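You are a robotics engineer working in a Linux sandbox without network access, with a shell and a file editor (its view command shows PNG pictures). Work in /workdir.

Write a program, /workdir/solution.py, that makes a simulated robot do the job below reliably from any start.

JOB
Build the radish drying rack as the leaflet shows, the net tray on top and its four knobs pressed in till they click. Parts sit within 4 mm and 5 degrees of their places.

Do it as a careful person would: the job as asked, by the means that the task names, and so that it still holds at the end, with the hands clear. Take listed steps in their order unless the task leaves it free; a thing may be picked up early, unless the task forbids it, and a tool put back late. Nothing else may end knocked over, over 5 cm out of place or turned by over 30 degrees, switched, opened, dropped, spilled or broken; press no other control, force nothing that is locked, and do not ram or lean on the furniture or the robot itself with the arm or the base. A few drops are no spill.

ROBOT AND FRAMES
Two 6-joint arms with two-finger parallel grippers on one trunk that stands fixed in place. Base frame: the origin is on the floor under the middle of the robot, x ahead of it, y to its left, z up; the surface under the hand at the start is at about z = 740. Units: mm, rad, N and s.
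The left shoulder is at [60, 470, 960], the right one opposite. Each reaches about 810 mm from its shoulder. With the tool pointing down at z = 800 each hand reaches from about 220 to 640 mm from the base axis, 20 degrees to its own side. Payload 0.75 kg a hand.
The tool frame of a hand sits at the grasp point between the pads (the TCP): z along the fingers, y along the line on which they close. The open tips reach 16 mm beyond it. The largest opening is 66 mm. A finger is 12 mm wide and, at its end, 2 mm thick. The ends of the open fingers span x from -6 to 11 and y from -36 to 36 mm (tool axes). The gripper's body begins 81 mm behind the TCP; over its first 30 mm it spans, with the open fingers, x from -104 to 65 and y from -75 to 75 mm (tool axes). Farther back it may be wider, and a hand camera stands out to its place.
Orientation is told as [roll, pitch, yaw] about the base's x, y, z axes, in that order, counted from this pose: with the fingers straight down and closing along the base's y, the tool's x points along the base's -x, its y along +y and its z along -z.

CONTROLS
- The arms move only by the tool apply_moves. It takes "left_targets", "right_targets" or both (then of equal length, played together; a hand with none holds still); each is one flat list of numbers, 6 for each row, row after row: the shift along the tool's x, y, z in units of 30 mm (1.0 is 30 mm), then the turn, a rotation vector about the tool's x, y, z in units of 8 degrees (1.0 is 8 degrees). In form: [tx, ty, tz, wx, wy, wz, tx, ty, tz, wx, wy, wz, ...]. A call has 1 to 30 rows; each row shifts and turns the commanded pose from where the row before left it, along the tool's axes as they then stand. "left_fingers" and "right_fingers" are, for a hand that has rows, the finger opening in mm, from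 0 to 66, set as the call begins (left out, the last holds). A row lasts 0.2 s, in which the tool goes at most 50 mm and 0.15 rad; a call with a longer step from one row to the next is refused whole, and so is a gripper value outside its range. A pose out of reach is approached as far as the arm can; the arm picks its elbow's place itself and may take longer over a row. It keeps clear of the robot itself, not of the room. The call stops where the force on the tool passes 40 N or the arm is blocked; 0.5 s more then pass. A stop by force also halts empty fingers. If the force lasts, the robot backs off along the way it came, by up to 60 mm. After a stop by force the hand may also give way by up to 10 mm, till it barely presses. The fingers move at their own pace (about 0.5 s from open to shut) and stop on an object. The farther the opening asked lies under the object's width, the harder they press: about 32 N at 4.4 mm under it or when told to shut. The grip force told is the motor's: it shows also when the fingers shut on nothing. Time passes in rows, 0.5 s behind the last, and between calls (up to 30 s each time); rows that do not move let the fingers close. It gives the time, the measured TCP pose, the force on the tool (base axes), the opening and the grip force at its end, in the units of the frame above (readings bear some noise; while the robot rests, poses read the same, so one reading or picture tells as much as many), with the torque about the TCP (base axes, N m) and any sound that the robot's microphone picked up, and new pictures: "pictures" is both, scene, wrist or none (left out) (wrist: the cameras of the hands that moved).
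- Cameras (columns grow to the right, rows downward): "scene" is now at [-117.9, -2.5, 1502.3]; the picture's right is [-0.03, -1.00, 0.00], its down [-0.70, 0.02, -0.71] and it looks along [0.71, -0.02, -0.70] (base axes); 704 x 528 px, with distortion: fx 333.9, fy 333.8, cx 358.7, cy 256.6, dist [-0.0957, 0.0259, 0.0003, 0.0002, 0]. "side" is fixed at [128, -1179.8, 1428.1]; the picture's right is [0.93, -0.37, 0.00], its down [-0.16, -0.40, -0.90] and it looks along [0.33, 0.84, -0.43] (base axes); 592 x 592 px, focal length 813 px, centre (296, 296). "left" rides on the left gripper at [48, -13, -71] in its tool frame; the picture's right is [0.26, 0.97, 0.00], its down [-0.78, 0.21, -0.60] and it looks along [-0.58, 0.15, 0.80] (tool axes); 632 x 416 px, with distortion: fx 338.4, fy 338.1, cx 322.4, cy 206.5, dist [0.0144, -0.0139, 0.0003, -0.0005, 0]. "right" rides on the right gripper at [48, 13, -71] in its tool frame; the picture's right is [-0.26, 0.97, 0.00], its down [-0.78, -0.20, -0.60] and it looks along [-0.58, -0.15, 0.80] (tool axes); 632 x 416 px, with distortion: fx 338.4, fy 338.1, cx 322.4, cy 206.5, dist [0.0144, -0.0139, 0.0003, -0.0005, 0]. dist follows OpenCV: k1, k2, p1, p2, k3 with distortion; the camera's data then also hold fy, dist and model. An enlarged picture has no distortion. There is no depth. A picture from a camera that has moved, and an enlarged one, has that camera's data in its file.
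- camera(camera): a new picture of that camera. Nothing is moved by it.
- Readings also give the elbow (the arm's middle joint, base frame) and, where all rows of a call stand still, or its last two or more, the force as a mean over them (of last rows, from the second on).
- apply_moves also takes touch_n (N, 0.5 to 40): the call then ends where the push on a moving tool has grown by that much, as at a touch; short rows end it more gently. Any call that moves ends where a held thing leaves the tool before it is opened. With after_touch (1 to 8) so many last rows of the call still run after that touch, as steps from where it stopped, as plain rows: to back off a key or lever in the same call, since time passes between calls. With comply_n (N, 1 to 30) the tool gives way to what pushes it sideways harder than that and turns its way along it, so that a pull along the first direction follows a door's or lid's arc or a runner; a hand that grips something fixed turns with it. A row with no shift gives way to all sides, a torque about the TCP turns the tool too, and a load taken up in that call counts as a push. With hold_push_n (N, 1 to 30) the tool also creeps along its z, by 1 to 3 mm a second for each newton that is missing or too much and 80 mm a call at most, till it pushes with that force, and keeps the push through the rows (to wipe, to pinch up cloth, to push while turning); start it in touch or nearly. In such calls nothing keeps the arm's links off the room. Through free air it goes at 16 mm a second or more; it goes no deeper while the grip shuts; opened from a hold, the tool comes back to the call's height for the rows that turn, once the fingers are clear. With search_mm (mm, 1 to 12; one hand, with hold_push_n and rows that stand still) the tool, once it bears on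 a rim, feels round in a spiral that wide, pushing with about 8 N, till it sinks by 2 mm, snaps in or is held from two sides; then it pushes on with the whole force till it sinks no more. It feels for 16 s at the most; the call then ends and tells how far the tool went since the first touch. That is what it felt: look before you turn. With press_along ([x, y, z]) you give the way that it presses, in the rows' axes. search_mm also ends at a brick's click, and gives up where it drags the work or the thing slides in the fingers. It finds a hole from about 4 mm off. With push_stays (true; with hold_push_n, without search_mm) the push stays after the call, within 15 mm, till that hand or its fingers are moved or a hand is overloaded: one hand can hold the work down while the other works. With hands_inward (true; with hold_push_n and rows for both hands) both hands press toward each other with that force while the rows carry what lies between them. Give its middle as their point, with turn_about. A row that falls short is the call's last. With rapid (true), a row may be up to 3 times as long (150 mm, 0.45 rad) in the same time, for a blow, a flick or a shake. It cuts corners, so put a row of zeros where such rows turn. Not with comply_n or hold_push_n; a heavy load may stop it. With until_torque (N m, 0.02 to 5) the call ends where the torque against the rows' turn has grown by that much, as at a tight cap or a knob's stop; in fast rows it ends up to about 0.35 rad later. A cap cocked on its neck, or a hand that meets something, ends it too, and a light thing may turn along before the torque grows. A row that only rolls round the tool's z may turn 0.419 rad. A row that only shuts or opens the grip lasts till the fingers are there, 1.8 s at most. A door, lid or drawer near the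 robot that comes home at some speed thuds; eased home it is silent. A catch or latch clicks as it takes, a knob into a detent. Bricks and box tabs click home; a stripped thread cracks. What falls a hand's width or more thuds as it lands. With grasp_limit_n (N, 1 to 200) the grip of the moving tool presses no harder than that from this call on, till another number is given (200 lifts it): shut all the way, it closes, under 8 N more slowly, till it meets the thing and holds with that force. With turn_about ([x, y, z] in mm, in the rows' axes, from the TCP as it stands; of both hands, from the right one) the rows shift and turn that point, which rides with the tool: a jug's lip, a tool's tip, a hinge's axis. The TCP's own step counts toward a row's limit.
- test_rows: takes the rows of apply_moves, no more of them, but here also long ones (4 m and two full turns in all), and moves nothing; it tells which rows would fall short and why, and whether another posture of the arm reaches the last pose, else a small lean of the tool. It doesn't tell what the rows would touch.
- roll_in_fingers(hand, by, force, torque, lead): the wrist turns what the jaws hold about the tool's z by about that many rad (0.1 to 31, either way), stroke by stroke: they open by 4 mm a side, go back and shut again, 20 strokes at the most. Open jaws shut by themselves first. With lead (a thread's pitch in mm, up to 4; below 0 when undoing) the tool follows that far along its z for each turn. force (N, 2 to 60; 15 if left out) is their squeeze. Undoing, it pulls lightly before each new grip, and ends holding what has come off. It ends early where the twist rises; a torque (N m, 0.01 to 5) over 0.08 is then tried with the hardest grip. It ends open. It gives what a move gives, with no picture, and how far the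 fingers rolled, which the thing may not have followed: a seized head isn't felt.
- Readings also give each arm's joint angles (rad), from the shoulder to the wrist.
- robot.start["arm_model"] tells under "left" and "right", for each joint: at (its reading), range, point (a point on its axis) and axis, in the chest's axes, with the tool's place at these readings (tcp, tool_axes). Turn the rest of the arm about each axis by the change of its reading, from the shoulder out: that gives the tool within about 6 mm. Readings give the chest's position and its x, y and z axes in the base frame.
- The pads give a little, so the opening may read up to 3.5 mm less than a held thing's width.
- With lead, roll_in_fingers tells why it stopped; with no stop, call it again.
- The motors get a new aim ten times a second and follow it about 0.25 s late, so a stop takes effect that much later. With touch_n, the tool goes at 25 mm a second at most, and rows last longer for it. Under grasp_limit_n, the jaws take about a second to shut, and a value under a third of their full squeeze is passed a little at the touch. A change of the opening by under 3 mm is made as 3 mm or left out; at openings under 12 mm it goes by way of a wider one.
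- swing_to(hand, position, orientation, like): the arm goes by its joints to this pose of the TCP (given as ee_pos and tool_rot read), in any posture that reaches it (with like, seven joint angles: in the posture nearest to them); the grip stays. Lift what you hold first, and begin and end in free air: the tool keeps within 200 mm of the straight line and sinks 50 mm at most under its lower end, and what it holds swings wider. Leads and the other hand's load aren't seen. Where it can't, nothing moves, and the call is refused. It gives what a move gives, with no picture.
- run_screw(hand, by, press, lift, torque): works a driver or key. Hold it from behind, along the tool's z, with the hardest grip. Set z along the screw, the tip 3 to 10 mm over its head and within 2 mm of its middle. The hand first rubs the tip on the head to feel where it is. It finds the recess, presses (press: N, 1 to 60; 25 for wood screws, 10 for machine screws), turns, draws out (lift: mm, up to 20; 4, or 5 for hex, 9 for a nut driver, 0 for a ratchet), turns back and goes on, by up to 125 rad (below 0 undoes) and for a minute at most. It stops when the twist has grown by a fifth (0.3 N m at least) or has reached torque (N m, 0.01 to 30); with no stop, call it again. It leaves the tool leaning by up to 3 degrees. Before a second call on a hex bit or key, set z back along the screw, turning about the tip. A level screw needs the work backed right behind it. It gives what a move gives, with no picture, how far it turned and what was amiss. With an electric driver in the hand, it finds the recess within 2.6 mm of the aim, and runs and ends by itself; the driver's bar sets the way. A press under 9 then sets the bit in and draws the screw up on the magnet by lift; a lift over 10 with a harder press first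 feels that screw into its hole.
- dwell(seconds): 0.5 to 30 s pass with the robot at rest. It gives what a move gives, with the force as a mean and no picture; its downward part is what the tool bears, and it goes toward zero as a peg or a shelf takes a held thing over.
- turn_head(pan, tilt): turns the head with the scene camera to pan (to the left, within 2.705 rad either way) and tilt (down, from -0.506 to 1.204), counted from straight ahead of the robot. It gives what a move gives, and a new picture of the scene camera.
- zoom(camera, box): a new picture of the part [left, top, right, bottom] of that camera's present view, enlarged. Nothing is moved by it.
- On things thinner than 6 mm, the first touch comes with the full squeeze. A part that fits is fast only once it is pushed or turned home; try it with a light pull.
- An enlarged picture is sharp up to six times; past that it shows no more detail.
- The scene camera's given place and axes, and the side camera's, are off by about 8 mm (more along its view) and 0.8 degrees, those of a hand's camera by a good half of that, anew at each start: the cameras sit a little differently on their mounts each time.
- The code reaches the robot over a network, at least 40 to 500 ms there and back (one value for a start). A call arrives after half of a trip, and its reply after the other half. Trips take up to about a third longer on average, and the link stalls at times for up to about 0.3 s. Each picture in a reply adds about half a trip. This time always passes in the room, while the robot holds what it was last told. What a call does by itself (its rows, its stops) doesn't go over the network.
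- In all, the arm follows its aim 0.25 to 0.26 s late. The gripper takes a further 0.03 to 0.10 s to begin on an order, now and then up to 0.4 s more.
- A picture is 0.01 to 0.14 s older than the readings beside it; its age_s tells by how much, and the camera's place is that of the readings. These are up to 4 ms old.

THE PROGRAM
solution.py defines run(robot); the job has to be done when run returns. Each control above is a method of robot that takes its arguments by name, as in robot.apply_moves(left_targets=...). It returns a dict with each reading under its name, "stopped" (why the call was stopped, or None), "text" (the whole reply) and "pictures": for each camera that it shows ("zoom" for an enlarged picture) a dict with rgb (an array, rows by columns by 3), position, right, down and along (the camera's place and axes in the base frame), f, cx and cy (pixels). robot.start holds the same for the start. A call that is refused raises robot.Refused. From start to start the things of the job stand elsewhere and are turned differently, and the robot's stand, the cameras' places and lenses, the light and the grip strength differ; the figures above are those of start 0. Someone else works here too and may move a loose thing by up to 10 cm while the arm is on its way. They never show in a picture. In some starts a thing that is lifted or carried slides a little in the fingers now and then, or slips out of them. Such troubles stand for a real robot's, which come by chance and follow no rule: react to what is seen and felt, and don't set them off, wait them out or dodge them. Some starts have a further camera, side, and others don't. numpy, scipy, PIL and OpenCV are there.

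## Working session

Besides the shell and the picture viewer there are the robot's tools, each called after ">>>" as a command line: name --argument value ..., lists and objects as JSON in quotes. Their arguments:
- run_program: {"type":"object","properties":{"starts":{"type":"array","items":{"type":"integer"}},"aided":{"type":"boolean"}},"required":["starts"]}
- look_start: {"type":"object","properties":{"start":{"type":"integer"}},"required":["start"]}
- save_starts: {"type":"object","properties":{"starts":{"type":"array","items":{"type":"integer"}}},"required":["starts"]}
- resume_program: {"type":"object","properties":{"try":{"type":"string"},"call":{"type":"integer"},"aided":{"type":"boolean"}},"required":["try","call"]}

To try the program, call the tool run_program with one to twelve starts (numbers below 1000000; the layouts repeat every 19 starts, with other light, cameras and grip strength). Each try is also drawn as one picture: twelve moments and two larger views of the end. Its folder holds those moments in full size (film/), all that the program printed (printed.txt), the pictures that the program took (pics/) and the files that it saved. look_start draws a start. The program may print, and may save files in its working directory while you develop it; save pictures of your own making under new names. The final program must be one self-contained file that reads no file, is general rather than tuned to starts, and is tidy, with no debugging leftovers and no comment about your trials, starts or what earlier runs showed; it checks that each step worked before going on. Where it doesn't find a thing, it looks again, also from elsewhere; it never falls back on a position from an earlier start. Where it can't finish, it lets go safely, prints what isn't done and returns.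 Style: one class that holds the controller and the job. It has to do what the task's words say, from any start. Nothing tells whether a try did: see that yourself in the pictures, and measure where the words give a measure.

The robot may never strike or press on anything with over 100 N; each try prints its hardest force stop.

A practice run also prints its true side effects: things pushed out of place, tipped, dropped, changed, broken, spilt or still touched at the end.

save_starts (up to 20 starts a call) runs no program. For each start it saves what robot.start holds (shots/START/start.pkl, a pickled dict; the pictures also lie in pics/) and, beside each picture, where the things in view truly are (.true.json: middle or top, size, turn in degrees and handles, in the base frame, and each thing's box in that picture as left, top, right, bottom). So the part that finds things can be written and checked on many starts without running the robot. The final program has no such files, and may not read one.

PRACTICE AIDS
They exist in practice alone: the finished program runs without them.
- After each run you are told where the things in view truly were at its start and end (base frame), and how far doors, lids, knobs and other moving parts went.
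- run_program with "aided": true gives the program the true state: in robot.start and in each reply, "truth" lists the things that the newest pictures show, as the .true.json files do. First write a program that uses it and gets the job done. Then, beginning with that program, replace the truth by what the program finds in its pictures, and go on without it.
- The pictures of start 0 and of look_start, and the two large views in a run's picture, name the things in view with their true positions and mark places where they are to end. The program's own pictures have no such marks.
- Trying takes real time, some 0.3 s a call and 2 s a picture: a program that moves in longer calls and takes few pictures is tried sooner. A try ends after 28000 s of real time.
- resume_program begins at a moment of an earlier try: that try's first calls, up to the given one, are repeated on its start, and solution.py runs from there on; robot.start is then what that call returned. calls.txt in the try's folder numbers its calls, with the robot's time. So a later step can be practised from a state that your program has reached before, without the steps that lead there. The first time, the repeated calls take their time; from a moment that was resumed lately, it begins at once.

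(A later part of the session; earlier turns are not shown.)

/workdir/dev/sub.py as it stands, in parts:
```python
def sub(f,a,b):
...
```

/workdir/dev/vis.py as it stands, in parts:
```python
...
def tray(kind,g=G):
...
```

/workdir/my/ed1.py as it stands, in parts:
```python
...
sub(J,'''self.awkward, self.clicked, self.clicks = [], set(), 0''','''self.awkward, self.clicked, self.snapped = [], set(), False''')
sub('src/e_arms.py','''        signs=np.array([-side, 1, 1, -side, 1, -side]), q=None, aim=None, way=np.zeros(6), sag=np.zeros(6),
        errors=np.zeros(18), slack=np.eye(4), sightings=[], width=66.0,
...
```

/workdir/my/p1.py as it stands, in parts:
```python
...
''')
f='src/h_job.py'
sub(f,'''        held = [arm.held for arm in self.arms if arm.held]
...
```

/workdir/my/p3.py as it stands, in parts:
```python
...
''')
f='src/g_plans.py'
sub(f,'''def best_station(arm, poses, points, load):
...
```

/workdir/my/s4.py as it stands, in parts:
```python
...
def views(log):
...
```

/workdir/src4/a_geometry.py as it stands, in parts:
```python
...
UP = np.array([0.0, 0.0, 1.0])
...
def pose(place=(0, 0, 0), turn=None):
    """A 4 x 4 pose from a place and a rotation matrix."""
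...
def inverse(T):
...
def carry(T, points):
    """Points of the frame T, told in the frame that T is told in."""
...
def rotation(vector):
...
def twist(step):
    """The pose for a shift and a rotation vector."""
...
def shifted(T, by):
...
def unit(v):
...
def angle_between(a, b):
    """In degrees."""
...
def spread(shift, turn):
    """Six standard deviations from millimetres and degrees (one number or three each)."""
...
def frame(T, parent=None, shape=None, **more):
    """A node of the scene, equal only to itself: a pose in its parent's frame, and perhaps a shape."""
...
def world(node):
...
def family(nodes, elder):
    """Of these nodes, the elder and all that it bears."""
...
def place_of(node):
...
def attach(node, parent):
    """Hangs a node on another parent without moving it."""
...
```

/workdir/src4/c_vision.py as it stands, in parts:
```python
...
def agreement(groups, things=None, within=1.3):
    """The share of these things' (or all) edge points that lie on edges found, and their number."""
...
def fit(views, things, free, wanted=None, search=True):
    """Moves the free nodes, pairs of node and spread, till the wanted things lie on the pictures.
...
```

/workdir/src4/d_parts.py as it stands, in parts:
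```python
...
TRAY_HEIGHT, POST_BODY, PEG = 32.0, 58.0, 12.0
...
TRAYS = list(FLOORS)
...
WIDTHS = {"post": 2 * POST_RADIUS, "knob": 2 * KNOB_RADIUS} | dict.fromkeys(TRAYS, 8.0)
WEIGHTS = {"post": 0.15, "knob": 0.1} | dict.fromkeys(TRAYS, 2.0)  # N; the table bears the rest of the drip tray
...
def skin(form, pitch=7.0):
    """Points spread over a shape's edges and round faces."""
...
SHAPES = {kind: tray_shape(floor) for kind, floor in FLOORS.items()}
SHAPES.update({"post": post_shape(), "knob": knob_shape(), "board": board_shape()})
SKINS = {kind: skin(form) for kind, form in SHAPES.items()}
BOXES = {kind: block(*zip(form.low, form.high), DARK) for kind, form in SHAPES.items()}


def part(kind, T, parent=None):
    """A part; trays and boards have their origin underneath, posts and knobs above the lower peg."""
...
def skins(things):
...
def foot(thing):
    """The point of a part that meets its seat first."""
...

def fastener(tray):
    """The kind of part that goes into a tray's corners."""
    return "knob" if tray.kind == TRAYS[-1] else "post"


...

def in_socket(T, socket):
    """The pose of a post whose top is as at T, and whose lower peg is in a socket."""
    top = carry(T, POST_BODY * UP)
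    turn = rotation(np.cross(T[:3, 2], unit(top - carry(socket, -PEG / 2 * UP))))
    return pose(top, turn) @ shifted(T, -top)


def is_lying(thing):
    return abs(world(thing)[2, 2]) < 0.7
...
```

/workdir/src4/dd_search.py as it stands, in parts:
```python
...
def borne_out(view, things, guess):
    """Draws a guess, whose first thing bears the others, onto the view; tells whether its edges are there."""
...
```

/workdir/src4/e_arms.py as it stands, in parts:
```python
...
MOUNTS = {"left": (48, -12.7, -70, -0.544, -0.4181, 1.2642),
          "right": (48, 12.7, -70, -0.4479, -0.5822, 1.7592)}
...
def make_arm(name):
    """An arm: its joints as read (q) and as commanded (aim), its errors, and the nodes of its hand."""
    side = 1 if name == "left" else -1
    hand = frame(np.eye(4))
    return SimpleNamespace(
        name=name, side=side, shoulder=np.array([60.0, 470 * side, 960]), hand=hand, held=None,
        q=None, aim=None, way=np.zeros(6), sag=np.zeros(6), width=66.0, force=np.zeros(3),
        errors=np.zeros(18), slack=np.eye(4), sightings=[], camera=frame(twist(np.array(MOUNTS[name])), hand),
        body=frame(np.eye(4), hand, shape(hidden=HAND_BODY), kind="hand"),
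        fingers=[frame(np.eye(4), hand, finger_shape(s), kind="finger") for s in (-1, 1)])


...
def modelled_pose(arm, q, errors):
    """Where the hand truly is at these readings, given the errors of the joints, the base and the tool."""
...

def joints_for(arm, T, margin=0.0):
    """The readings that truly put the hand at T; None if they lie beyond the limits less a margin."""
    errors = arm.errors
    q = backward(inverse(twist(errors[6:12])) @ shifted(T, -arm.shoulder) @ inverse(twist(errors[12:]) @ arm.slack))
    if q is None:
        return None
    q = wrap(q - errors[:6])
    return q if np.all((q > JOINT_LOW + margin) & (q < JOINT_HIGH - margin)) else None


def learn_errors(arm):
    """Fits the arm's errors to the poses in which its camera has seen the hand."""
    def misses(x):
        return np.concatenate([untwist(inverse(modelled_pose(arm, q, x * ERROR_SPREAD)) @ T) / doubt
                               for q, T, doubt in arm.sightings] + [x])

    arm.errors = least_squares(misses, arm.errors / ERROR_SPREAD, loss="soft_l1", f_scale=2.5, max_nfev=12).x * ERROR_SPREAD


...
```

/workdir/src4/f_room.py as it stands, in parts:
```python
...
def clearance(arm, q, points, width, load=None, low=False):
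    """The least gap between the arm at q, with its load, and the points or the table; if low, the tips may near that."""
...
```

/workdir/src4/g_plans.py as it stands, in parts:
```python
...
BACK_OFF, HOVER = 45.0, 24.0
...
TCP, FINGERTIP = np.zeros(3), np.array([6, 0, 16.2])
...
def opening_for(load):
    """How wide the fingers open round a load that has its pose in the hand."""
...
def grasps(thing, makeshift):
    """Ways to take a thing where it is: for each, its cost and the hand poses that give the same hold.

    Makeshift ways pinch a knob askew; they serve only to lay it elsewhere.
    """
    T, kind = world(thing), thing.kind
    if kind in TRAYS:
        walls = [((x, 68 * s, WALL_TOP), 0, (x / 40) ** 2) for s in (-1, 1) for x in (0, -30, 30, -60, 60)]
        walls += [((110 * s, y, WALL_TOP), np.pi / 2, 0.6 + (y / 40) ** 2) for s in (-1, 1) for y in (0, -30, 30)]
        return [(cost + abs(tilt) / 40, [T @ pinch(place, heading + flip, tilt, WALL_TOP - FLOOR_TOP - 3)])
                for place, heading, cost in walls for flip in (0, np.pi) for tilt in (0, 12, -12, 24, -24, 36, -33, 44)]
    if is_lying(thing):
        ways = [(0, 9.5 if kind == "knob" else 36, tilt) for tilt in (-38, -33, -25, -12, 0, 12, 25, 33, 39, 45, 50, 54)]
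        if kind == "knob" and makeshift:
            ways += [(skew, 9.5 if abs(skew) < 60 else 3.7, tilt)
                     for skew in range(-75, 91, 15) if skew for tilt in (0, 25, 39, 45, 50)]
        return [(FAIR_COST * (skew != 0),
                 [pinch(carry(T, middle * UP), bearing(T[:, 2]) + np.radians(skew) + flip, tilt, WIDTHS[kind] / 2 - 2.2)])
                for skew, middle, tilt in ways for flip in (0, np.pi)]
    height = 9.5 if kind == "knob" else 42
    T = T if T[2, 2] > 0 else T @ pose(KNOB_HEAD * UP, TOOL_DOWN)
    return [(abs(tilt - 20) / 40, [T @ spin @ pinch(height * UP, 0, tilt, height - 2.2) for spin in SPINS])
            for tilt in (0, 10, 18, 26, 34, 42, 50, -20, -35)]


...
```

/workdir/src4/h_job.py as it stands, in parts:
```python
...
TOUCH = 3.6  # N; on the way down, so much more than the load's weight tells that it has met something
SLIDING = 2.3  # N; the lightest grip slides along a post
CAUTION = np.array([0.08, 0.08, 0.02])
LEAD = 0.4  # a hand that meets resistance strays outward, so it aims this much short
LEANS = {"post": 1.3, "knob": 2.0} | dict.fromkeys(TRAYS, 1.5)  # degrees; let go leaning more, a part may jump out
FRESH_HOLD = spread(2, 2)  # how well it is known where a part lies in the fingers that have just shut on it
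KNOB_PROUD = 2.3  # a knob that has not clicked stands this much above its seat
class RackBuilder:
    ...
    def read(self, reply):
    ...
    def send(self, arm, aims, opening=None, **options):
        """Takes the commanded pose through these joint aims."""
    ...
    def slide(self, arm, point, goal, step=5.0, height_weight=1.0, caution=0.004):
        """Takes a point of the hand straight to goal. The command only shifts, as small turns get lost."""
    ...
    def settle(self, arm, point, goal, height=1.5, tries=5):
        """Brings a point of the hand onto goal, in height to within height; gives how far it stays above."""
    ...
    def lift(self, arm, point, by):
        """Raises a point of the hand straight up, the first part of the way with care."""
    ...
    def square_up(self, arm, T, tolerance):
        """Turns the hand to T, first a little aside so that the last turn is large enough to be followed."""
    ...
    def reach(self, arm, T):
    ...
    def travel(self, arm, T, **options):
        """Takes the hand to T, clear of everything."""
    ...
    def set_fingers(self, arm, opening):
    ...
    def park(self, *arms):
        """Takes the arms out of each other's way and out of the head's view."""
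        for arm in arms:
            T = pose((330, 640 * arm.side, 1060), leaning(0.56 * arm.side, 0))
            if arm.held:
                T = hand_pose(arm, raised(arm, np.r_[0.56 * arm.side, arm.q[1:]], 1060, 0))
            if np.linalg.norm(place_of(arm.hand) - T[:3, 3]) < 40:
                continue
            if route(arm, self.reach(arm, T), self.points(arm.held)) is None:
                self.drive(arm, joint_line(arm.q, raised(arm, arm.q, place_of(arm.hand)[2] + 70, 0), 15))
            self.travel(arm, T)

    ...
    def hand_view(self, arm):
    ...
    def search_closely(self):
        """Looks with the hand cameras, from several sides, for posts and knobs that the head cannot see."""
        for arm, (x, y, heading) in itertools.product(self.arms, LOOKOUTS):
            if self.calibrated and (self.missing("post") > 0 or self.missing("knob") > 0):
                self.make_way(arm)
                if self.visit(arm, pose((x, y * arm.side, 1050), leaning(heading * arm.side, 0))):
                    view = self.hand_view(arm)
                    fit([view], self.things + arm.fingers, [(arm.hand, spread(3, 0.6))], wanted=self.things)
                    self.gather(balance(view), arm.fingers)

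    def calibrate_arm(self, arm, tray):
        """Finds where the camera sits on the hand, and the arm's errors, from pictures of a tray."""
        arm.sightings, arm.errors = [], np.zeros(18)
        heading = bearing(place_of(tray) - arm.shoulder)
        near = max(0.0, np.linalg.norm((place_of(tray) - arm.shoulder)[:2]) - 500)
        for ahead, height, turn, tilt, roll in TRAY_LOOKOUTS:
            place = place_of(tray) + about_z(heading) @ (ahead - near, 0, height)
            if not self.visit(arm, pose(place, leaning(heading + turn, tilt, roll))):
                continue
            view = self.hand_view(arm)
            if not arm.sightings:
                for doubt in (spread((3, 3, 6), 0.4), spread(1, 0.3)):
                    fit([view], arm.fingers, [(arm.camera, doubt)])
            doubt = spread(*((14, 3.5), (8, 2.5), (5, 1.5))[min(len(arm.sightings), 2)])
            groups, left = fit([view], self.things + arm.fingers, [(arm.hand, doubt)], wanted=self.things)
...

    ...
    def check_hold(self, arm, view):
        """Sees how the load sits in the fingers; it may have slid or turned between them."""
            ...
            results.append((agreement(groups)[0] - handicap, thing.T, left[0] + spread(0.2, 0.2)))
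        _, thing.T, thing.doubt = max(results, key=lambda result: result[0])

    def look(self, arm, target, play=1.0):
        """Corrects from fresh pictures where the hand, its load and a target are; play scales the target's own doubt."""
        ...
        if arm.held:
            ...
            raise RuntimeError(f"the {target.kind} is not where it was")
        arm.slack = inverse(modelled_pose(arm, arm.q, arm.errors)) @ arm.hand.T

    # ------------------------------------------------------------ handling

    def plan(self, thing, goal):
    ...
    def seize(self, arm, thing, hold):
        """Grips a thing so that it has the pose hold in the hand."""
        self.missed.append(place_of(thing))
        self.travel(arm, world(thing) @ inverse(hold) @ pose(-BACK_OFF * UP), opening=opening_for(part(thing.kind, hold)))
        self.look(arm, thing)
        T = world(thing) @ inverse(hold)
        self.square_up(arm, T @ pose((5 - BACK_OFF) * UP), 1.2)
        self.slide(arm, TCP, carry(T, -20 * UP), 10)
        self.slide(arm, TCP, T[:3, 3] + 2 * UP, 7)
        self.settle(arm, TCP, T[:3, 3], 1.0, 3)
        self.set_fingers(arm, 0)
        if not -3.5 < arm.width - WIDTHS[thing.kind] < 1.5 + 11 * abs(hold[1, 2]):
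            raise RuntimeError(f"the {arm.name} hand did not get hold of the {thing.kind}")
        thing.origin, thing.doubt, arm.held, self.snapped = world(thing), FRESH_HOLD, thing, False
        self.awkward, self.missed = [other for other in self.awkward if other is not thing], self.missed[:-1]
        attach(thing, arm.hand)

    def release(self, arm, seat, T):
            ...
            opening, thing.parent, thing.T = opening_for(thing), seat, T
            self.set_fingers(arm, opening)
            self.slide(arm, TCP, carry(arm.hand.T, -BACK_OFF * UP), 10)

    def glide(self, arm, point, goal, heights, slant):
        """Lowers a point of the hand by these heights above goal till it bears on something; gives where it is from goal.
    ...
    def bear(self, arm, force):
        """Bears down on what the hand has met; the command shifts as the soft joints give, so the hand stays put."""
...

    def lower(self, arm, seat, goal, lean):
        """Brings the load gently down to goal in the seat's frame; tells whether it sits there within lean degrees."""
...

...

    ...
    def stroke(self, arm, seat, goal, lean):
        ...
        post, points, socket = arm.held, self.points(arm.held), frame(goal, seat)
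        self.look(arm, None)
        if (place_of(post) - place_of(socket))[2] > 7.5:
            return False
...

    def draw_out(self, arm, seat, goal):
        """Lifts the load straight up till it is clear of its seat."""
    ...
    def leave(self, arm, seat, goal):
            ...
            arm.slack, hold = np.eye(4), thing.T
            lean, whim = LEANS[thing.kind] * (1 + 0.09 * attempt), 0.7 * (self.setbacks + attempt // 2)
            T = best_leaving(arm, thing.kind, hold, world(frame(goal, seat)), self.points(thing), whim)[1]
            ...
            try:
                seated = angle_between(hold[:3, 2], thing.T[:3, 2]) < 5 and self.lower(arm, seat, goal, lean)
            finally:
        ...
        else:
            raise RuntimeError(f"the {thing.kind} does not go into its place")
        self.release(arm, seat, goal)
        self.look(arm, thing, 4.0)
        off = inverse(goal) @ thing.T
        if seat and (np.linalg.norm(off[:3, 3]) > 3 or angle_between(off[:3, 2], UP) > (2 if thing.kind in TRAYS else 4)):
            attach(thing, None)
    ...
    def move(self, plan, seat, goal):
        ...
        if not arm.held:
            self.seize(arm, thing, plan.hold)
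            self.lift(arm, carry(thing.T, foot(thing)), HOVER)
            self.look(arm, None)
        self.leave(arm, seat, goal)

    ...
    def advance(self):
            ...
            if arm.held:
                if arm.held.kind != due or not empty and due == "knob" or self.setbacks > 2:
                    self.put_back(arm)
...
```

```bash
cd /workdir; grep -E "^\[(1[2-5][0-9]) " runs/069_start97/dbg.txt | cut -c1-200 | head -30; grep -B12 "^\[12[0-9] " runs/069_start97/dbg.txt | grep -E "MOVE|survey" | cut -c1-250; ls runs/069_start97/fit_01[23]*; cat my/m.py; cat my/w2.py
```

```text
[120 321s]     settle z=30.9 n=0 off 0.2 -0.2 0.4 F 2.5 3.0 -6.9
[122 324s]   site 440.0 -35.0 740.0 90 got 440.4 -35.3 740.0 -90
[128 334s] survey {} net tray 519,-416,0; slatted tray 492,445,-0; drip tray 442,-34,0; board 492,-215,0; board 580,150,-0; knob 310,166,12; knob 304,-140,12; knob 418,246,12; knob 486,170,12 built 1
[128 334s] MOVE knob 485.6 169.9 751.6 -> 430.0 620.0 751.6 left cost 3.6 tilt-in-hand 115
[130 350s]   look l knob rel -1.1 -0.1 0.6 moved -1.0 -0.2 0.0 a=0.95/111 all=0.95/111 
[131 352s]     square n=1 off 0.0 -0.2 -0.1
[133 355s]     settle z=20.7 n=0 off 4.1 -5.5 12.4 F -5.8 2.3 12.5
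[134 356s]   grip 20.8
[137 361s]     lift n=3 1.9 -0.4 24.5 F 0.4 0.3 -1.5
[138 362s]   look l   hold -0.6 -5.8 0.1 1.5 -0.5 -2.0 a=0.31/123
[141 374s]   look l   hold 0.0 -0.0 0.0 0.0 -0.1 0.0 a=0.90/144
[143 377s]     settle z=35.6 n=2 off -0.1 0.2 1.4 F -2.4 -2.3 1.5
[145 379s]     square n=2 off -0.3 0.2 0.0
[154 390s]     glide n=9 from 0.3 1.1 26.5 to 1.0 0.5 0.3 F -6.6 -2.5 9.9
[154 390s]   lower True -0.3 -0.3 -0.7 0.3 0.2 -0.5
[157 394s]   look l knob rel -0.2 -1.4 -0.6 moved 0.5 -0.7 0.2 a=0.98/107 all=0.98/107 
[157 394s] MOVE post 556.0 146.5 756.0 -> 509.9 76.3 772.0 left cost 1.0 tilt-in-hand 18
[128 334s] survey {} net tray 519,-416,0; slatted tray 492,445,-0; drip tray 442,-34,0; board 492,-215,0; board 580,150,-0; knob 310,166,12; knob 304,-140,12; knob 418,246,12; knob 486,170,12 built 1
[128 334s] MOVE knob 485.6 169.9 751.6 -> 430.0 620.0 751.6 left cost 3.6 tilt-in-hand 115
runs/069_start97/fit_0130_knob.jpg
runs/069_start97/fit_0138_hold.jpg
import cv2,sys,glob,numpy as np
ims=[]
for a in sys.argv[2:]:
    d,n=a.split(':');f=sorted(glob.glob(f'/workdir/runs/{d}*/fit_{int(n):04d}_*.jpg'))[0];im=cv2.imread(f);im=cv2.resize(im,(948,624)) if im.shape[1]!=948 else im
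    cv2.putText(im,a,(8,24),0,.8,(0,255,255),2);ims.append(im)
n=int(sys.argv[1])
while len(ims)%n: ims.append(ims[0]*0)
m=np.vstack([np.hstack(ims[i:i+n]) for i in range(0,len(ims),n)])
s=min(1,1700/m.shape[1]);cv2.imwrite('/workdir/my/a.png',cv2.resize(m,None,fx=s,fy=s,interpolation=cv2.INTER_AREA))
import sys;sys.path.insert(0,'/workdir/dev')
from jl import *
np.set_printoptions(precision=1,suppress=True,linewidth=220,floatmode='fixed')
d,h,a,b=sys.argv[1],sys.argv[2],int(sys.argv[3]),int(sys.argv[4])
L=joint_log(d,h);p=None
base=np.zeros(6)
for x in L:
    if a<=x.n<=b:
        R=forward(x.q)[:3,:3];c=about_z(-x.q[0])
        f=lambda v,s='%5.1f':' '.join(s%u for u in v)
        print(x.n,str(x.k.get(h+'_fingers',''))[:4].ljust(4),'F(r,t,z)',f(c@x.W[:3]),'M(r,t,z)',f(c@x.W[3:],'%4.0f'),'| aim-q',f(1000*(x.aim-x.q)),'| dq',f(1000*(x.q-p.q)) if p else '',x.r.get('heard') or '')
    p=x
```

```bash
cd /workdir; python my/m.py 2 069_start97:130 069_start97:138; python my/w2.py 069_start97 left 129 138; python my/w2.py 069_start96 right 225 233; python my/t5.py 069_start97 128 141
```

```text
129 36.3 F(r,t,z)  -2.5   0.2   0.8 M(r,t,z)    1   57   40 | aim-q   0.2   8.8  -6.9   0.8   1.8   2.8 | dq -1312.7 745.4 -91.4 558.8 -922.8 -1153.1 
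130      F(r,t,z)  -1.1   0.0   0.1 M(r,t,z)  -27   85   30 | aim-q   0.4   8.7  -6.5   0.9   1.6   2.8 | dq  -0.2   0.2  -0.3  -0.1   0.2  -0.0 
131      F(r,t,z)  -1.6   0.3   0.7 M(r,t,z)   23   92   40 | aim-q   2.7   8.4  -3.7   3.5  -1.8  -1.8 | dq   7.0  17.4  -9.6  -9.1  10.4  -9.4 
132      F(r,t,z)  -2.8   0.0   0.8 M(r,t,z)  -26   72   50 | aim-q   3.4   7.3  -9.4   3.9   0.9   0.4 | dq  13.0  55.4 -23.4  16.1 -29.5 -11.7 
133      F(r,t,z)  -5.8  -2.2  12.5 M(r,t,z) -213   -6  -10 | aim-q   6.8  20.5   2.5   3.1  -2.2   2.7 | dq   9.5  37.5 -52.9   6.2 -10.3   1.7 
134 0    F(r,t,z)  -2.9  -0.5  10.0 M(r,t,z)  -47   51   30 | aim-q   6.1  20.5   3.1   2.9   2.0  -1.4 | dq   0.8  -0.0  -0.6   0.2  -4.2   4.1 
135      F(r,t,z)  -2.1  -1.0  -0.2 M(r,t,z)    5  -64  -60 | aim-q   2.9  -2.2  -5.8   1.4   4.6  -0.7 | dq  -0.2   1.6 -11.5 -29.2  33.2  34.7 
136      F(r,t,z)   2.5  -0.7  -2.1 M(r,t,z)  -32  -84  -50 | aim-q   3.9 -22.9  -0.7   0.7   7.8   4.1 | dq   2.8  -6.3  -6.4 -19.4  18.9  23.9 
137      F(r,t,z)   0.1   0.5  -1.5 M(r,t,z)   11  -85  -40 | aim-q   1.7 -23.5  -6.5  -0.5   6.1   3.8 | dq  -0.5 -20.4 -43.2 -39.9  62.8  52.6 
138      F(r,t,z)   0.1   0.4  -3.1 M(r,t,z)  -46  -83  -40 | aim-q   0.5 -22.6  -6.2   1.8   6.8   1.5 | dq   1.2  -1.0  -0.3  -2.3  -0.7   2.3 
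226 37.5 F(r,t,z)   0.0   0.8   2.1 M(r,t,z)   21   90   30 | aim-q   3.0   8.1   8.6 -10.9  -4.2   5.1 | dq 964.9 476.0 159.5  37.0 -947.3 -148.6 
227      F(r,t,z)   0.6   0.4   1.5 M(r,t,z)  -23   67   10 | aim-q   2.9   7.9   8.1 -10.9  -3.5   4.9 | dq   0.1   0.2   0.6  -0.0  -0.7   0.1 
228      F(r,t,z)  -1.8   0.4   1.0 M(r,t,z)  -32   49    0 | aim-q  -2.8   8.9  -3.4 -11.1  -7.2   7.1 | dq  -4.5  73.8 -14.8   6.6 -44.8 -17.5 
229      F(r,t,z)  -2.7  -0.3   1.5 M(r,t,z)  -38   84   40 | aim-q  -2.8  12.9  -6.7 -11.2  -7.8   7.2 | dq  -1.8  55.4 -49.5   1.2  -5.9  -2.9 
230      F(r,t,z)  -0.1   1.2   1.5 M(r,t,z)  -29  102   50 | aim-q  -1.3   8.6  14.3 -14.7 -12.7  13.3 | dq  -1.6   6.5  13.4   4.7 -31.9  -7.5 
231      F(r,t,z)  -1.3  -0.3   0.3 M(r,t,z)    2  -67    0 | aim-q   3.4   2.0  -0.6 -17.0  -3.5  14.5 | dq  -0.5   0.3   4.4  -0.6   7.5   5.4 
232      F(r,t,z)  -2.2  -0.3   1.3 M(r,t,z)   15  -62  -20 | aim-q   3.8   8.6  -2.2 -18.5  -3.4  16.8 | dq   1.2   1.2 -21.7   0.2  15.6   0.4 
233 0    F(r,t,z)  -2.3  -0.5   2.5 M(r,t,z)   67   24    0 | aim-q   2.6   7.7  -1.4 -13.2  -2.1   9.2 | dq   1.2   0.9  -0.9  -5.3  -1.3   7.6 
128 None {'camera': 'scene', 'box': [466, 160, 704, 384]}  tray 437,-37,756 t0 y-90 | tray 485,442,756 t0 y-134 | post 550,144,785 t0 y-81 | post 463,-217,785 t0 y-91 | post 597,151,785 t0 y-81 | post 511,-218,785 t0 y-91 | post 645,159,785 t0 y-81 | post 559,-218,785 t0 y-91 | post 692,166,785 t0 y-81 | post 607,-219,785 t0 y-91
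129 349.4 {'left_fingers': np.float64(36.300000000000054)}  
130 350.5 {'pictures': 'wrist'}  
131 352.0 {}  
132 353.4 {}  
133 354.9 {}  post 561,139,785 t0 y-80 | post 609,147,785 t0 y-80 | post 656,155,785 t0 y-80 | post 703,163,785 t0 y-80
134 356.4 {'grasp_limit_n': 200, 'left_fingers': 0}  post 563,139,785 t2 y-81 | post 610,147,785 t0 y-79 | post 657,157,785 t2 y-81 | post 704,164,785 t0 y-80
135 357.6 {}  post 563,140,785 t2 y-81 | post 658,156,785 t2 y-80
136 359.1 {}  post 562,140,785 t2 y-78 | post 657,155,785 t2 y-82
137 360.9 {}  post 562,139,785 t2 y-77 | post 657,155,785 t2 y-83
138 362.0 {'pictures': 'wrist'}  post 563,140,785 t2 y-77 | post 656,155,785 t2 y-83
139 369.4 {}  post 562,140,785 t0 y-64 | post 658,156,785 t2 y-113
140 373.2 {}  post 657,157,785 t2 y-114
141 374.3 {'pictures': 'wrist'}  post 658,156,785 t2 y-121
```

View /workdir/my/a.png

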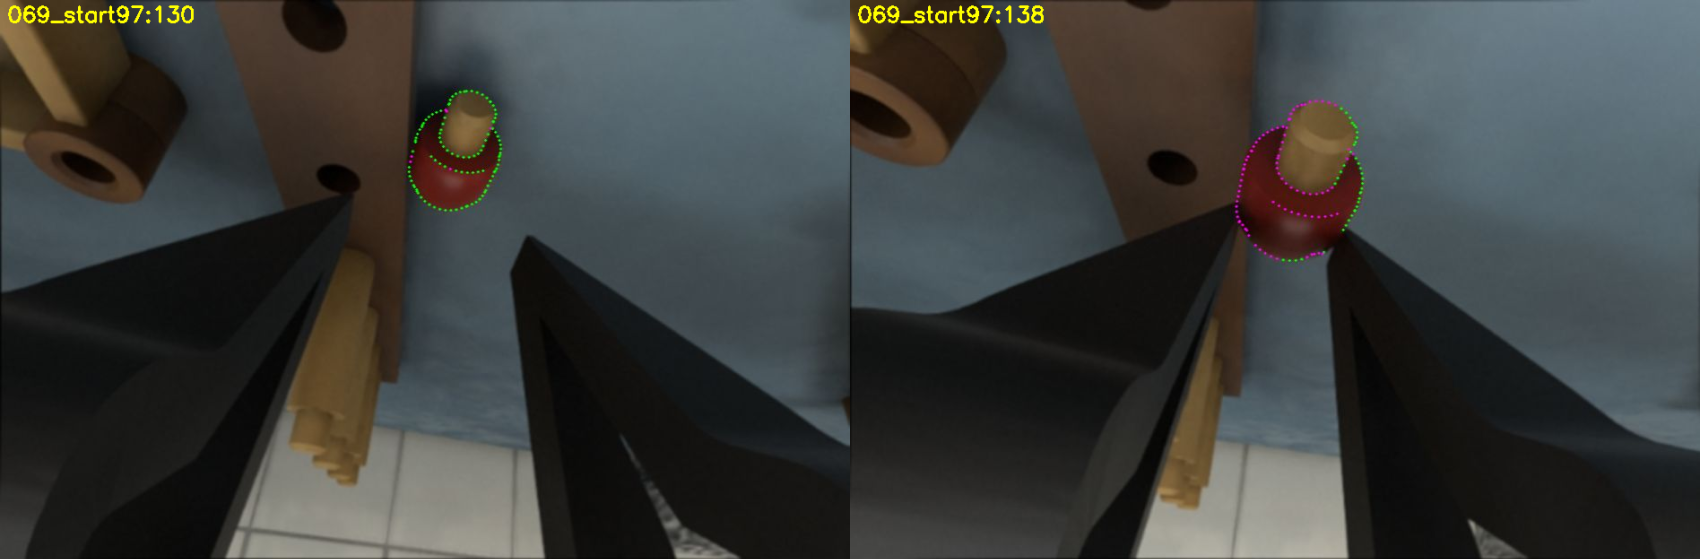

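```bash
cd /workdir; cat > my/ed2.py <<'E'
import sys;sys.path.insert(0,'/workdir/dev')
from sub import sub
# board top
sub('src/d_parts.py','''SKINS = {kind: skin(form) for kind, form in SHAPES.items()}
''','''SKINS = {kind: skin(form) for kind, form in SHAPES.items()}
SKINS["board"] = np.r_[SKINS["board"], [(x, y, 16) for x in range(-135, 136, 9) for y in (-14, -7, 0, 7, 14)]]
''')
sub('src/d_parts.py','''def in_socket(T, socket):
    """The pose of a post whose top is as at T, and whose lower peg is in a socket."""
    top = carry(T, POST_BODY * UP)
    turn = rotation(np.cross(T[:3, 2], unit(top - carry(socket, -PEG / 2 * UP))))
    return pose(top, turn) @ shifted(T, -top)


''','')
sub('src/g_plans.py','9.5 if kind == "knob" else 36, tilt','9.5 if kind == "knob" else 42, tilt')
sub('src/g_plans.py','height = 9.5 if kind == "knob" else 42','height = 9.5 if kind == "knob" else 46')
sub('src/h_job.py','''SLIDING = 2.3  # N; the lightest grip slides along a post
''','')
sub('src/h_job.py','''LEANS = {"post": 1.3, "knob": 2.0} | dict.fromkeys(TRAYS, 1.5)  # degrees; let go leaning more, a part may jump out
''','''PLAYS = {"post": 1.3, "knob": 2.0} | dict.fromkeys(TRAYS, 1.5)  # mm and degrees; further out of line, a part jams
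UPRIGHT = 1.05  # degrees; a post that is let go leaning more may jump out of its socket
''')
sub('src/h_job.py','''    def calibrate_arm(self, arm, tray):
        """Finds where the camera sits on the hand, and the arm's errors, from pictures of a tray."""
        arm.sightings, arm.errors = [], np.zeros(18)
''','''    def calibrate_camera(self, arm, views):
        """Finds where the camera sits on the hand from the open fingers, which are all that these views share."""
        view = SimpleNamespace(**vars(views[0]) | {"rgb": np.median([view.rgb for view in views], axis=0)})
        before, results = arm.camera.T, []
        for depth in range(-12, 13, 3):
            arm.camera.T = twist(np.array(MOUNTS[arm.name])) @ pose(depth * UP)
            for doubt in (spread((3, 3, 2), 0.4), spread(1, 0.3)):
                groups, _ = fit([view], arm.fingers, [(arm.camera, doubt)])
            results.append((agreement(groups)[0], arm.camera.T))
        arm.camera.T = max(results, key=lambda result: result[0])[1]
        arm.sightings = [(q, T @ before @ inverse(arm.camera.T), doubt) for q, T, doubt in arm.sightings]

    def calibrate_arm(self, arm, tray):
        """Finds the arm's errors from pictures of a tray."""
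        arm.sightings, arm.errors, views = [], np.zeros(18), []
''')
sub('src/h_job.py','''            view = self.hand_view(arm)
            if not arm.sightings:
                for doubt in (spread((3, 3, 6), 0.4), spread(1, 0.3)):
                    fit([view], arm.fingers, [(arm.camera, doubt)])
            doubt = spread(*((14, 3.5), (8, 2.5), (5, 1.5))[min(len(arm.sightings), 2)])
            groups, left = fit([view], self.things''','''            views.append(self.hand_view(arm))
            self.calibrate_camera(arm, views)
            doubt = spread(*((14, 3.5), (8, 2.5), (5, 1.5))[min(len(arm.sightings), 2)])
            groups, left = fit(views[-1:], self.things''')
sub('src/h_job.py','''                learn_errors(arm)
            arm.hand.T''','''            if arm.sightings:
                learn_errors(arm)
            arm.hand.T''')
sub('src/h_job.py','''        _, thing.T, thing.doubt = max(results, key=lambda result: result[0])
''','''        share, thing.T, thing.doubt = max(results, key=lambda result: result[0])
        return share
''')
sub('src/h_job.py','''        arm.slack = inverse(modelled_pose(arm, arm.q, arm.errors)) @ arm.hand.T

''','''        keep_pose(arm)
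        return views[0]

    def see_lean(self, arm, socket):
        """Sees by how many degrees the post in the hand leans in the socket that it stands in."""
        post, view = arm.held, self.hand_view(arm)
        post.parent, post.T = socket, np.eye(4)
        free = [(arm.hand, spread(1.2, 0.4)), (post, spread((0.25, 0.25, 0.1), (2, 2, 0)))]
        fit([view], self.things + arm.fingers, free, [post, socket.parent])
        attach(post, arm.hand)
        keep_pose(arm)
        return angle_between(world(post)[:3, 2], world(socket)[:3, 2])

    def see_neighbours(self, arm, view, thing):
        """Corrects from a view where the things round a lying thing are."""
        for other in self.things:
            if other.parent is None and other is not thing and KDTree(skins([other])).query(place_of(thing))[0] < 60:
                before, group = other.T, family(self.things, other)
                if not borne_out(view, [t for t in self.things if t not in group] + arm.fingers, group):
                    other.T = before

''')
sub('src/e_arms.py','''def joints_for(arm''','''def keep_pose(arm):
    """Takes the hand's pose as it was just seen to be the true one for the readings near by."""
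    arm.slack = inverse(modelled_pose(arm, arm.q, arm.errors)) @ arm.hand.T


def joints_for(arm''')
sub('src/e_arms.py','hand=hand, held=None,','hand=hand, held=None, fumbled=False,')
sub('src/h_job.py','''        """Grips a thing so that it has the pose hold in the hand."""
        self.missed.append(place_of(thing))
        self.travel(arm, world(thing) @ inverse(hold) @ pose(-BACK_OFF * UP), opening=opening_for(part(thing.kind, hold)))
        self.look(arm, thing)
        T = world(thing) @ inverse(hold)
''','''        """Grips a thing so that it has the pose hold in the hand; tells whether, seen from near by, there was room."""
        opening = opening_for(part(thing.kind, hold))
        self.travel(arm, world(thing) @ inverse(hold) @ pose(-BACK_OFF * UP), opening=opening)
        view = self.look(arm, thing)
        T = world(thing) @ inverse(hold)
        if is_lying(thing):
            self.see_neighbours(arm, view, thing)
            if clearance(arm, self.reach(arm, T), self.points(thing), opening, low=True) < 1.5:
                return False
''')
sub('src/h_job.py','''        self.set_fingers(arm, 0)
        if not -3.5 < arm.width - WIDTHS[thing.kind] < 1.5 + 11 * abs(hold[1, 2]):
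            raise RuntimeError(f"the {arm.name} hand did not get hold of the {thing.kind}")
        thing.origin, thing.doubt, arm.held, self.snapped = world(thing), FRESH_HOLD, thing, False
        self.awkward, self.missed = [other for other in self.awkward if other is not thing], self.missed[:-1]
        attach(thing, arm.hand)
''','''        if np.linalg.norm(place_of(arm.hand) - T[:3, 3]) < 7:
            self.set_fingers(arm, 0)
        if not -3.5 < arm.width - WIDTHS[thing.kind] < 1.5 + 11 * abs(hold[1, 2]):
            self.back_off(arm, opening)
            raise RuntimeError(f"the {arm.name} hand did not get hold of the {thing.kind}")
        thing.origin, thing.doubt, arm.held, arm.fumbled, self.snapped = world(thing), FRESH_HOLD, thing, False, False
        self.awkward = [other for other in self.awkward if other is not thing]
        attach(thing, arm.hand)
        return True

    def back_off(self, arm, opening):
        self.set_fingers(arm, opening)
        self.slide(arm, TCP, carry(arm.hand.T, -BACK_OFF * UP), 10)
''')
sub('src/h_job.py','''            self.set_fingers(arm, opening)
            self.slide(arm, TCP, carry(arm.hand.T, -BACK_OFF * UP), 10)

    def glide''','''            self.back_off(arm, opening)

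    def glide''')
a=open('/workdir/src/h_job.py').read()
i,j=a.index('    def lower('),a.index('    def draw_out(')
new='''    def lower(self, arm, seat, goal, play):
        """Brings the load gently down to goal in the seat's frame, if it is in line within play; tells if it sits."""
        thing = arm.held

        def target(height):
            return shifted(world(frame(goal, seat)), height * UP)

        def glide(heights, slant):
            inward = LEAD * unit((arm.shoulder - place_of(arm.hand)) * (1, 1, 0))
            return self.glide(arm, carry(thing.T, foot(thing)), carry(target(0), foot(thing)) + inward, heights, slant)

        self.settle(arm, carry(thing.T, foot(thing)), carry(target(HOVER), foot(thing)), 4.0, 2)
        self.square_up(arm, target(HOVER) @ inverse(thing.T), (0.5, 0.5, 0.25) if thing.kind in TRAYS else 0.5)
        if seat is None:
            glide((20, 15, 10, 6, 3, 1, -1, -3), 0.4)
            return True
        loosely = thing.kind == "post" and seat.kind in TRAYS
        if loosely:
            self.send(arm, [arm.aim] * 2, grasp_limit_n=1)
        glide((20, 18, 16.5), 0.8)
        self.look(arm, seat)
        miss = glide((15.5, 14.3, 13), 0.6)
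        if max(np.hypot(*miss[:2]), angle_between(world(thing)[:3, 2], target(0)[:3, 2])) > play:
            return False
        miss = glide((11, 9, 7, 5), 0.25)
        if loosely:
            return self.stroke(arm, frame(goal, seat))
        if miss[2] > 9 or glide((2.6, 0.5, 0.5), 0.1)[2] > 2.3:
            return False
        self.bear(arm, WEIGHTS[thing.kind] + 0.5)
        return True

    def stroke(self, arm, socket):
        """Slides a light grip straight down a post, which seats it and sets it upright; tells whether it stands so."""
        post, points = arm.held, self.points(arm.held)
        self.look(arm, None)
        if (place_of(post) - place_of(socket))[2] > 7.5:
            return False
        self.glide(arm, carry(post.T, grip_on(post)), carry(world(socket), grip_on(post)), (2.6, 0.5), 0.1)
        aside, caution = np.zeros(3), 10 * CAUTION
        for length in (15, 6, 4):
            grip, lowest = carry(post.T, grip_on(post)), self.reach(arm, shifted(arm.hand.T, -(length + 2) * UP))
            if clearance(arm, lowest, points, opening_for(post)) > 1:
                self.slide(arm, grip, carry(arm.hand.T, grip) + aside - length * UP, 1.5, 0.5, caution)
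                if self.see_lean(arm, socket) < UPRIGHT:
                    return True
                aside, caution = carry(world(socket), grip_on(post)) - carry(world(post), grip_on(post)), 3 * CAUTION
        arm.fumbled = True
        raise RuntimeError("a post does not stand upright")

'''
open('/workdir/src/h_job.py','w').write(a[:i]+new+a[j:])
sub('src/d_parts.py','''def fastener(''','''def grip_on(post):
    """The point on the axis of a post in a hand at which it is held."""
    return inverse(post.T)[2, 3] * UP


def fastener(''')
sub('src/h_job.py','''            lean, whim = LEANS[thing.kind] * (1''','''            play, whim = PLAYS[thing.kind] * (1''')
sub('src/h_job.py','self.lower(arm, seat, goal, lean)','self.lower(arm, seat, goal, play)')
sub('src/h_job.py','''        else:
            raise RuntimeError(f"the {thing.kind} does not go into its place")''','''        else:
            arm.fumbled = thing.kind not in TRAYS
            raise RuntimeError(f"the {thing.kind} does not go into its place")''')
sub('src/h_job.py','''        off = inverse(goal) @ thing.T
        if seat and (np.linalg.norm(off[:3, 3]) > 3 or angle_between(off[:3, 2], UP) > (2 if thing.kind in TRAYS else 4)):''','''        off, lean = inverse(goal) @ thing.T, {"post": 4, "knob": 8}.get(thing.kind, 2)
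        if seat and (np.linalg.norm(off[:3, 3]) > 3 or angle_between(off[:3, 2], UP) > lean):''')
sub('src/h_job.py','''            self.seize(arm, thing, plan.hold)
            self.lift(arm, carry(thing.T, foot(thing)), HOVER)
            self.look(arm, None)
''','''            self.missed.append(place_of(thing))
            if not self.seize(arm, thing, plan.hold):
                return
            self.missed.pop()
            self.lift(arm, carry(thing.T, foot(thing)), HOVER)
            if self.check_hold(arm, self.hand_view(arm)) < 0.15:
                arm.fumbled = True
                raise RuntimeError(f"the {thing.kind} lies askew in the {arm.name} hand")
''')
sub('src/h_job.py','''or self.setbacks > 2:''','''or arm.fumbled or self.setbacks > 2:''')
sub('src/h_job.py','''        if arm.held:
            self.check_hold(arm, views[0])
        if target is None:
            return
''','''        if arm.held:
            self.check_hold(arm, views[0])
''')
sub('src/h_job.py','''        self.look(arm, None)
''','''        self.check_hold(arm, self.hand_view(arm))
''')
E
python my/ed2.py; cat my/r1.py; cat build.py
```

```text
# offline rehearsal of the planning, with perfect arms and no pictures
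import sys;sys.path.insert(0,'/workdir/dev')
import lib
from lib import *
lib.aim_for=lambda arm,q:q
class Fake:
    Refused=KeyboardInterrupt
    def __init__(s,r): s.start=r
class R(RackBuilder):
    def send(s,arm,aims,opening=None,**k):
        arm.aim=arm.q=aims[-1].copy();arm.hand.T=hand_pose(arm,arm.q);s.rows+=len(aims)
        if opening is not None: arm.width=opening or (WIDTHS[s.cur.kind]-1)
    def slide(s,arm,point,goal,*a):
        s.send(arm,[s.reach(arm,shifted(arm.hand.T,goal-carry(arm.hand.T,point)))])
    def look(s,*a): s.snapped=True
    def calibrate(s):
        s.park(*s.arms);s.calibrated=True
        for arm in s.arms:
            tray=min(of_kind(s.things,*TRAYS),key=lambda t:np.linalg.norm(place_of(t)-arm.shoulder));n=0
            heading = bearing(place_of(tray) - arm.shoulder);near = max(0.0, np.linalg.norm((place_of(tray) - arm.shoulder)[:2]) - 500)
            for ahead,height,turn,tilt,roll in TRAY_LOOKOUTS: n+=s.visit(arm,pose(place_of(tray)+about_z(heading)@(ahead-near,0,height),leaning(heading+turn,tilt,roll)))
            s.out.append(f'cal{n}');s.park(arm)
    def survey(s):
        s.park(*s.arms);s.awkward=[k for k in of_kind(s.things,'knob','post') if k.parent is None];s.surveyed=True
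    def move(s,plan,seat,goal):
        if plan.cost==np.inf: return super().move(plan,seat,goal)
        s.cur=plan.thing;tag=plan.thing.kind[0]+('' if seat else '@%.0f,%.0f'%tuple(goal[:2,3]))
        T=best_leaving(plan.arm,plan.thing.kind,plan.hold,world(frame(goal,seat)),s.points(plan.thing))[1];L=part(plan.thing.kind,plan.hold)
        M=[shoulder_load(joints_for(plan.arm,X),L)/1000 for X in (world(plan.thing)@inverse(plan.hold),T)]
        s.out.append(f'{tag}:{plan.arm.name[0].upper()}{plan.cost:.1f}'+(f'({M[0]:.1f}>{M[1]:.1f})' if max(M)>13.3 else ''))
        try: super().move(plan,seat,goal)
        except RuntimeError as e: s.out.append(f'!!{e}');raise
    def seize(s,arm,t,h):
        s.cur=t
        if t.kind==TRAYS[0]: s.out.append('d%.0f,%.0f,%.0f>%.0f,%.0f,%.0f:'%(*t.T[:2,3],np.degrees(bearing(t.T[:,0]))%180,*s.site[:2,3],np.degrees(bearing(s.site[:,0]))%180)+arm.name[0])
        super().seize(arm,t,h)
    def press(s,k):
        try: super().press(k)
        except RuntimeError as e: s.out.append(f'!!{e}');raise
for n in map(int,sys.argv[1:]):
    d=glob.glob(f'/workdir/runs/02[23]_start{19+n%19}')[0];b=R(Fake(pickle.load(open(d+'/log.pkl','rb'))[0][2]))
    st=pickle.load(open(d+'/state.pkl','rb'));st.pop('unchecked');st.pop('clicks',0);b.__dict__.update(st);b.out=[];b.rows=0;t0=time.time()
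    tt=of_kind(shot(n%19)[1],'knob');off=np.mean([place_of(k) for k in of_kind(b.things,'knob')],0)-np.mean([place_of(k) for k in tt],0)
    for a in b.arms: a.errors[6:8]=off[:2];a.hand.T=hand_pose(a,a.q)
    if n>=19:
        rng=np.random.default_rng(n)
        for _ in range(300):
            t=rng.choice([t for t in b.things if t.parent is None and t.kind!='board']);T=t.T;a=rng.uniform(0,7);t.T=shifted(pose(T[:3,3],about_z(rng.uniform(-.3,.3))@T[:3,:3]),rng.uniform(40,100)*np.array([np.cos(a),np.sin(a),0]))
            P=skins([t]);c=((P[:,:2]-PLAN[0,0])/4).astype(int).clip(0,np.array(b.table.shape)-1)
            if KDTree(b.points(t)[:,:2]).query(P[:,:2])[0].min()>15 and b.table[c[:,0],c[:,1]].all() and min(np.linalg.norm(place_of(t)-a.shoulder) for a in b.arms)<740: b.out.append(f'moved {t.kind} {place_of(t)[:2].round()}');break
            t.T=T
    b.work();print(n,f'{time.time()-t0:.0f}s',b.rows,*b.out,flush=True)
    pickle.dump((b.things,b.fence,b.arms),open(f'/tmp/end{n}.pkl','wb'))
    im=np.full((800,1600,3),255,np.uint8);im[np.kron(b.table,np.ones((4,4)))[:790,:1600].nonzero()]=230
    for P,c in ((b.fence,(255,0,0)),(skins(b.things),(0,0,0))):
        for p in P: cv2.circle(im,(int(p[1]+800),int(p[0]-170)),1,c,-1)
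    cv2.imwrite(f'/workdir/my/plan_{n}.png',cv2.resize(im[::-1,::-1],None,fx=.5,fy=.5,interpolation=cv2.INTER_AREA))
import sys,glob
parts=sorted(glob.glob('/workdir/src/*.py'))
s=''.join(open(p).read() for p in parts)
for extra in sys.argv[1:]: s+='\n\n'+open(f'/workdir/dev/{extra}.py').read()
open('/workdir/solution.py','w').write(s.rstrip('\n')+'\n')
compile(s,'solution.py','exec');print(len(s.splitlines()),'lines')
```

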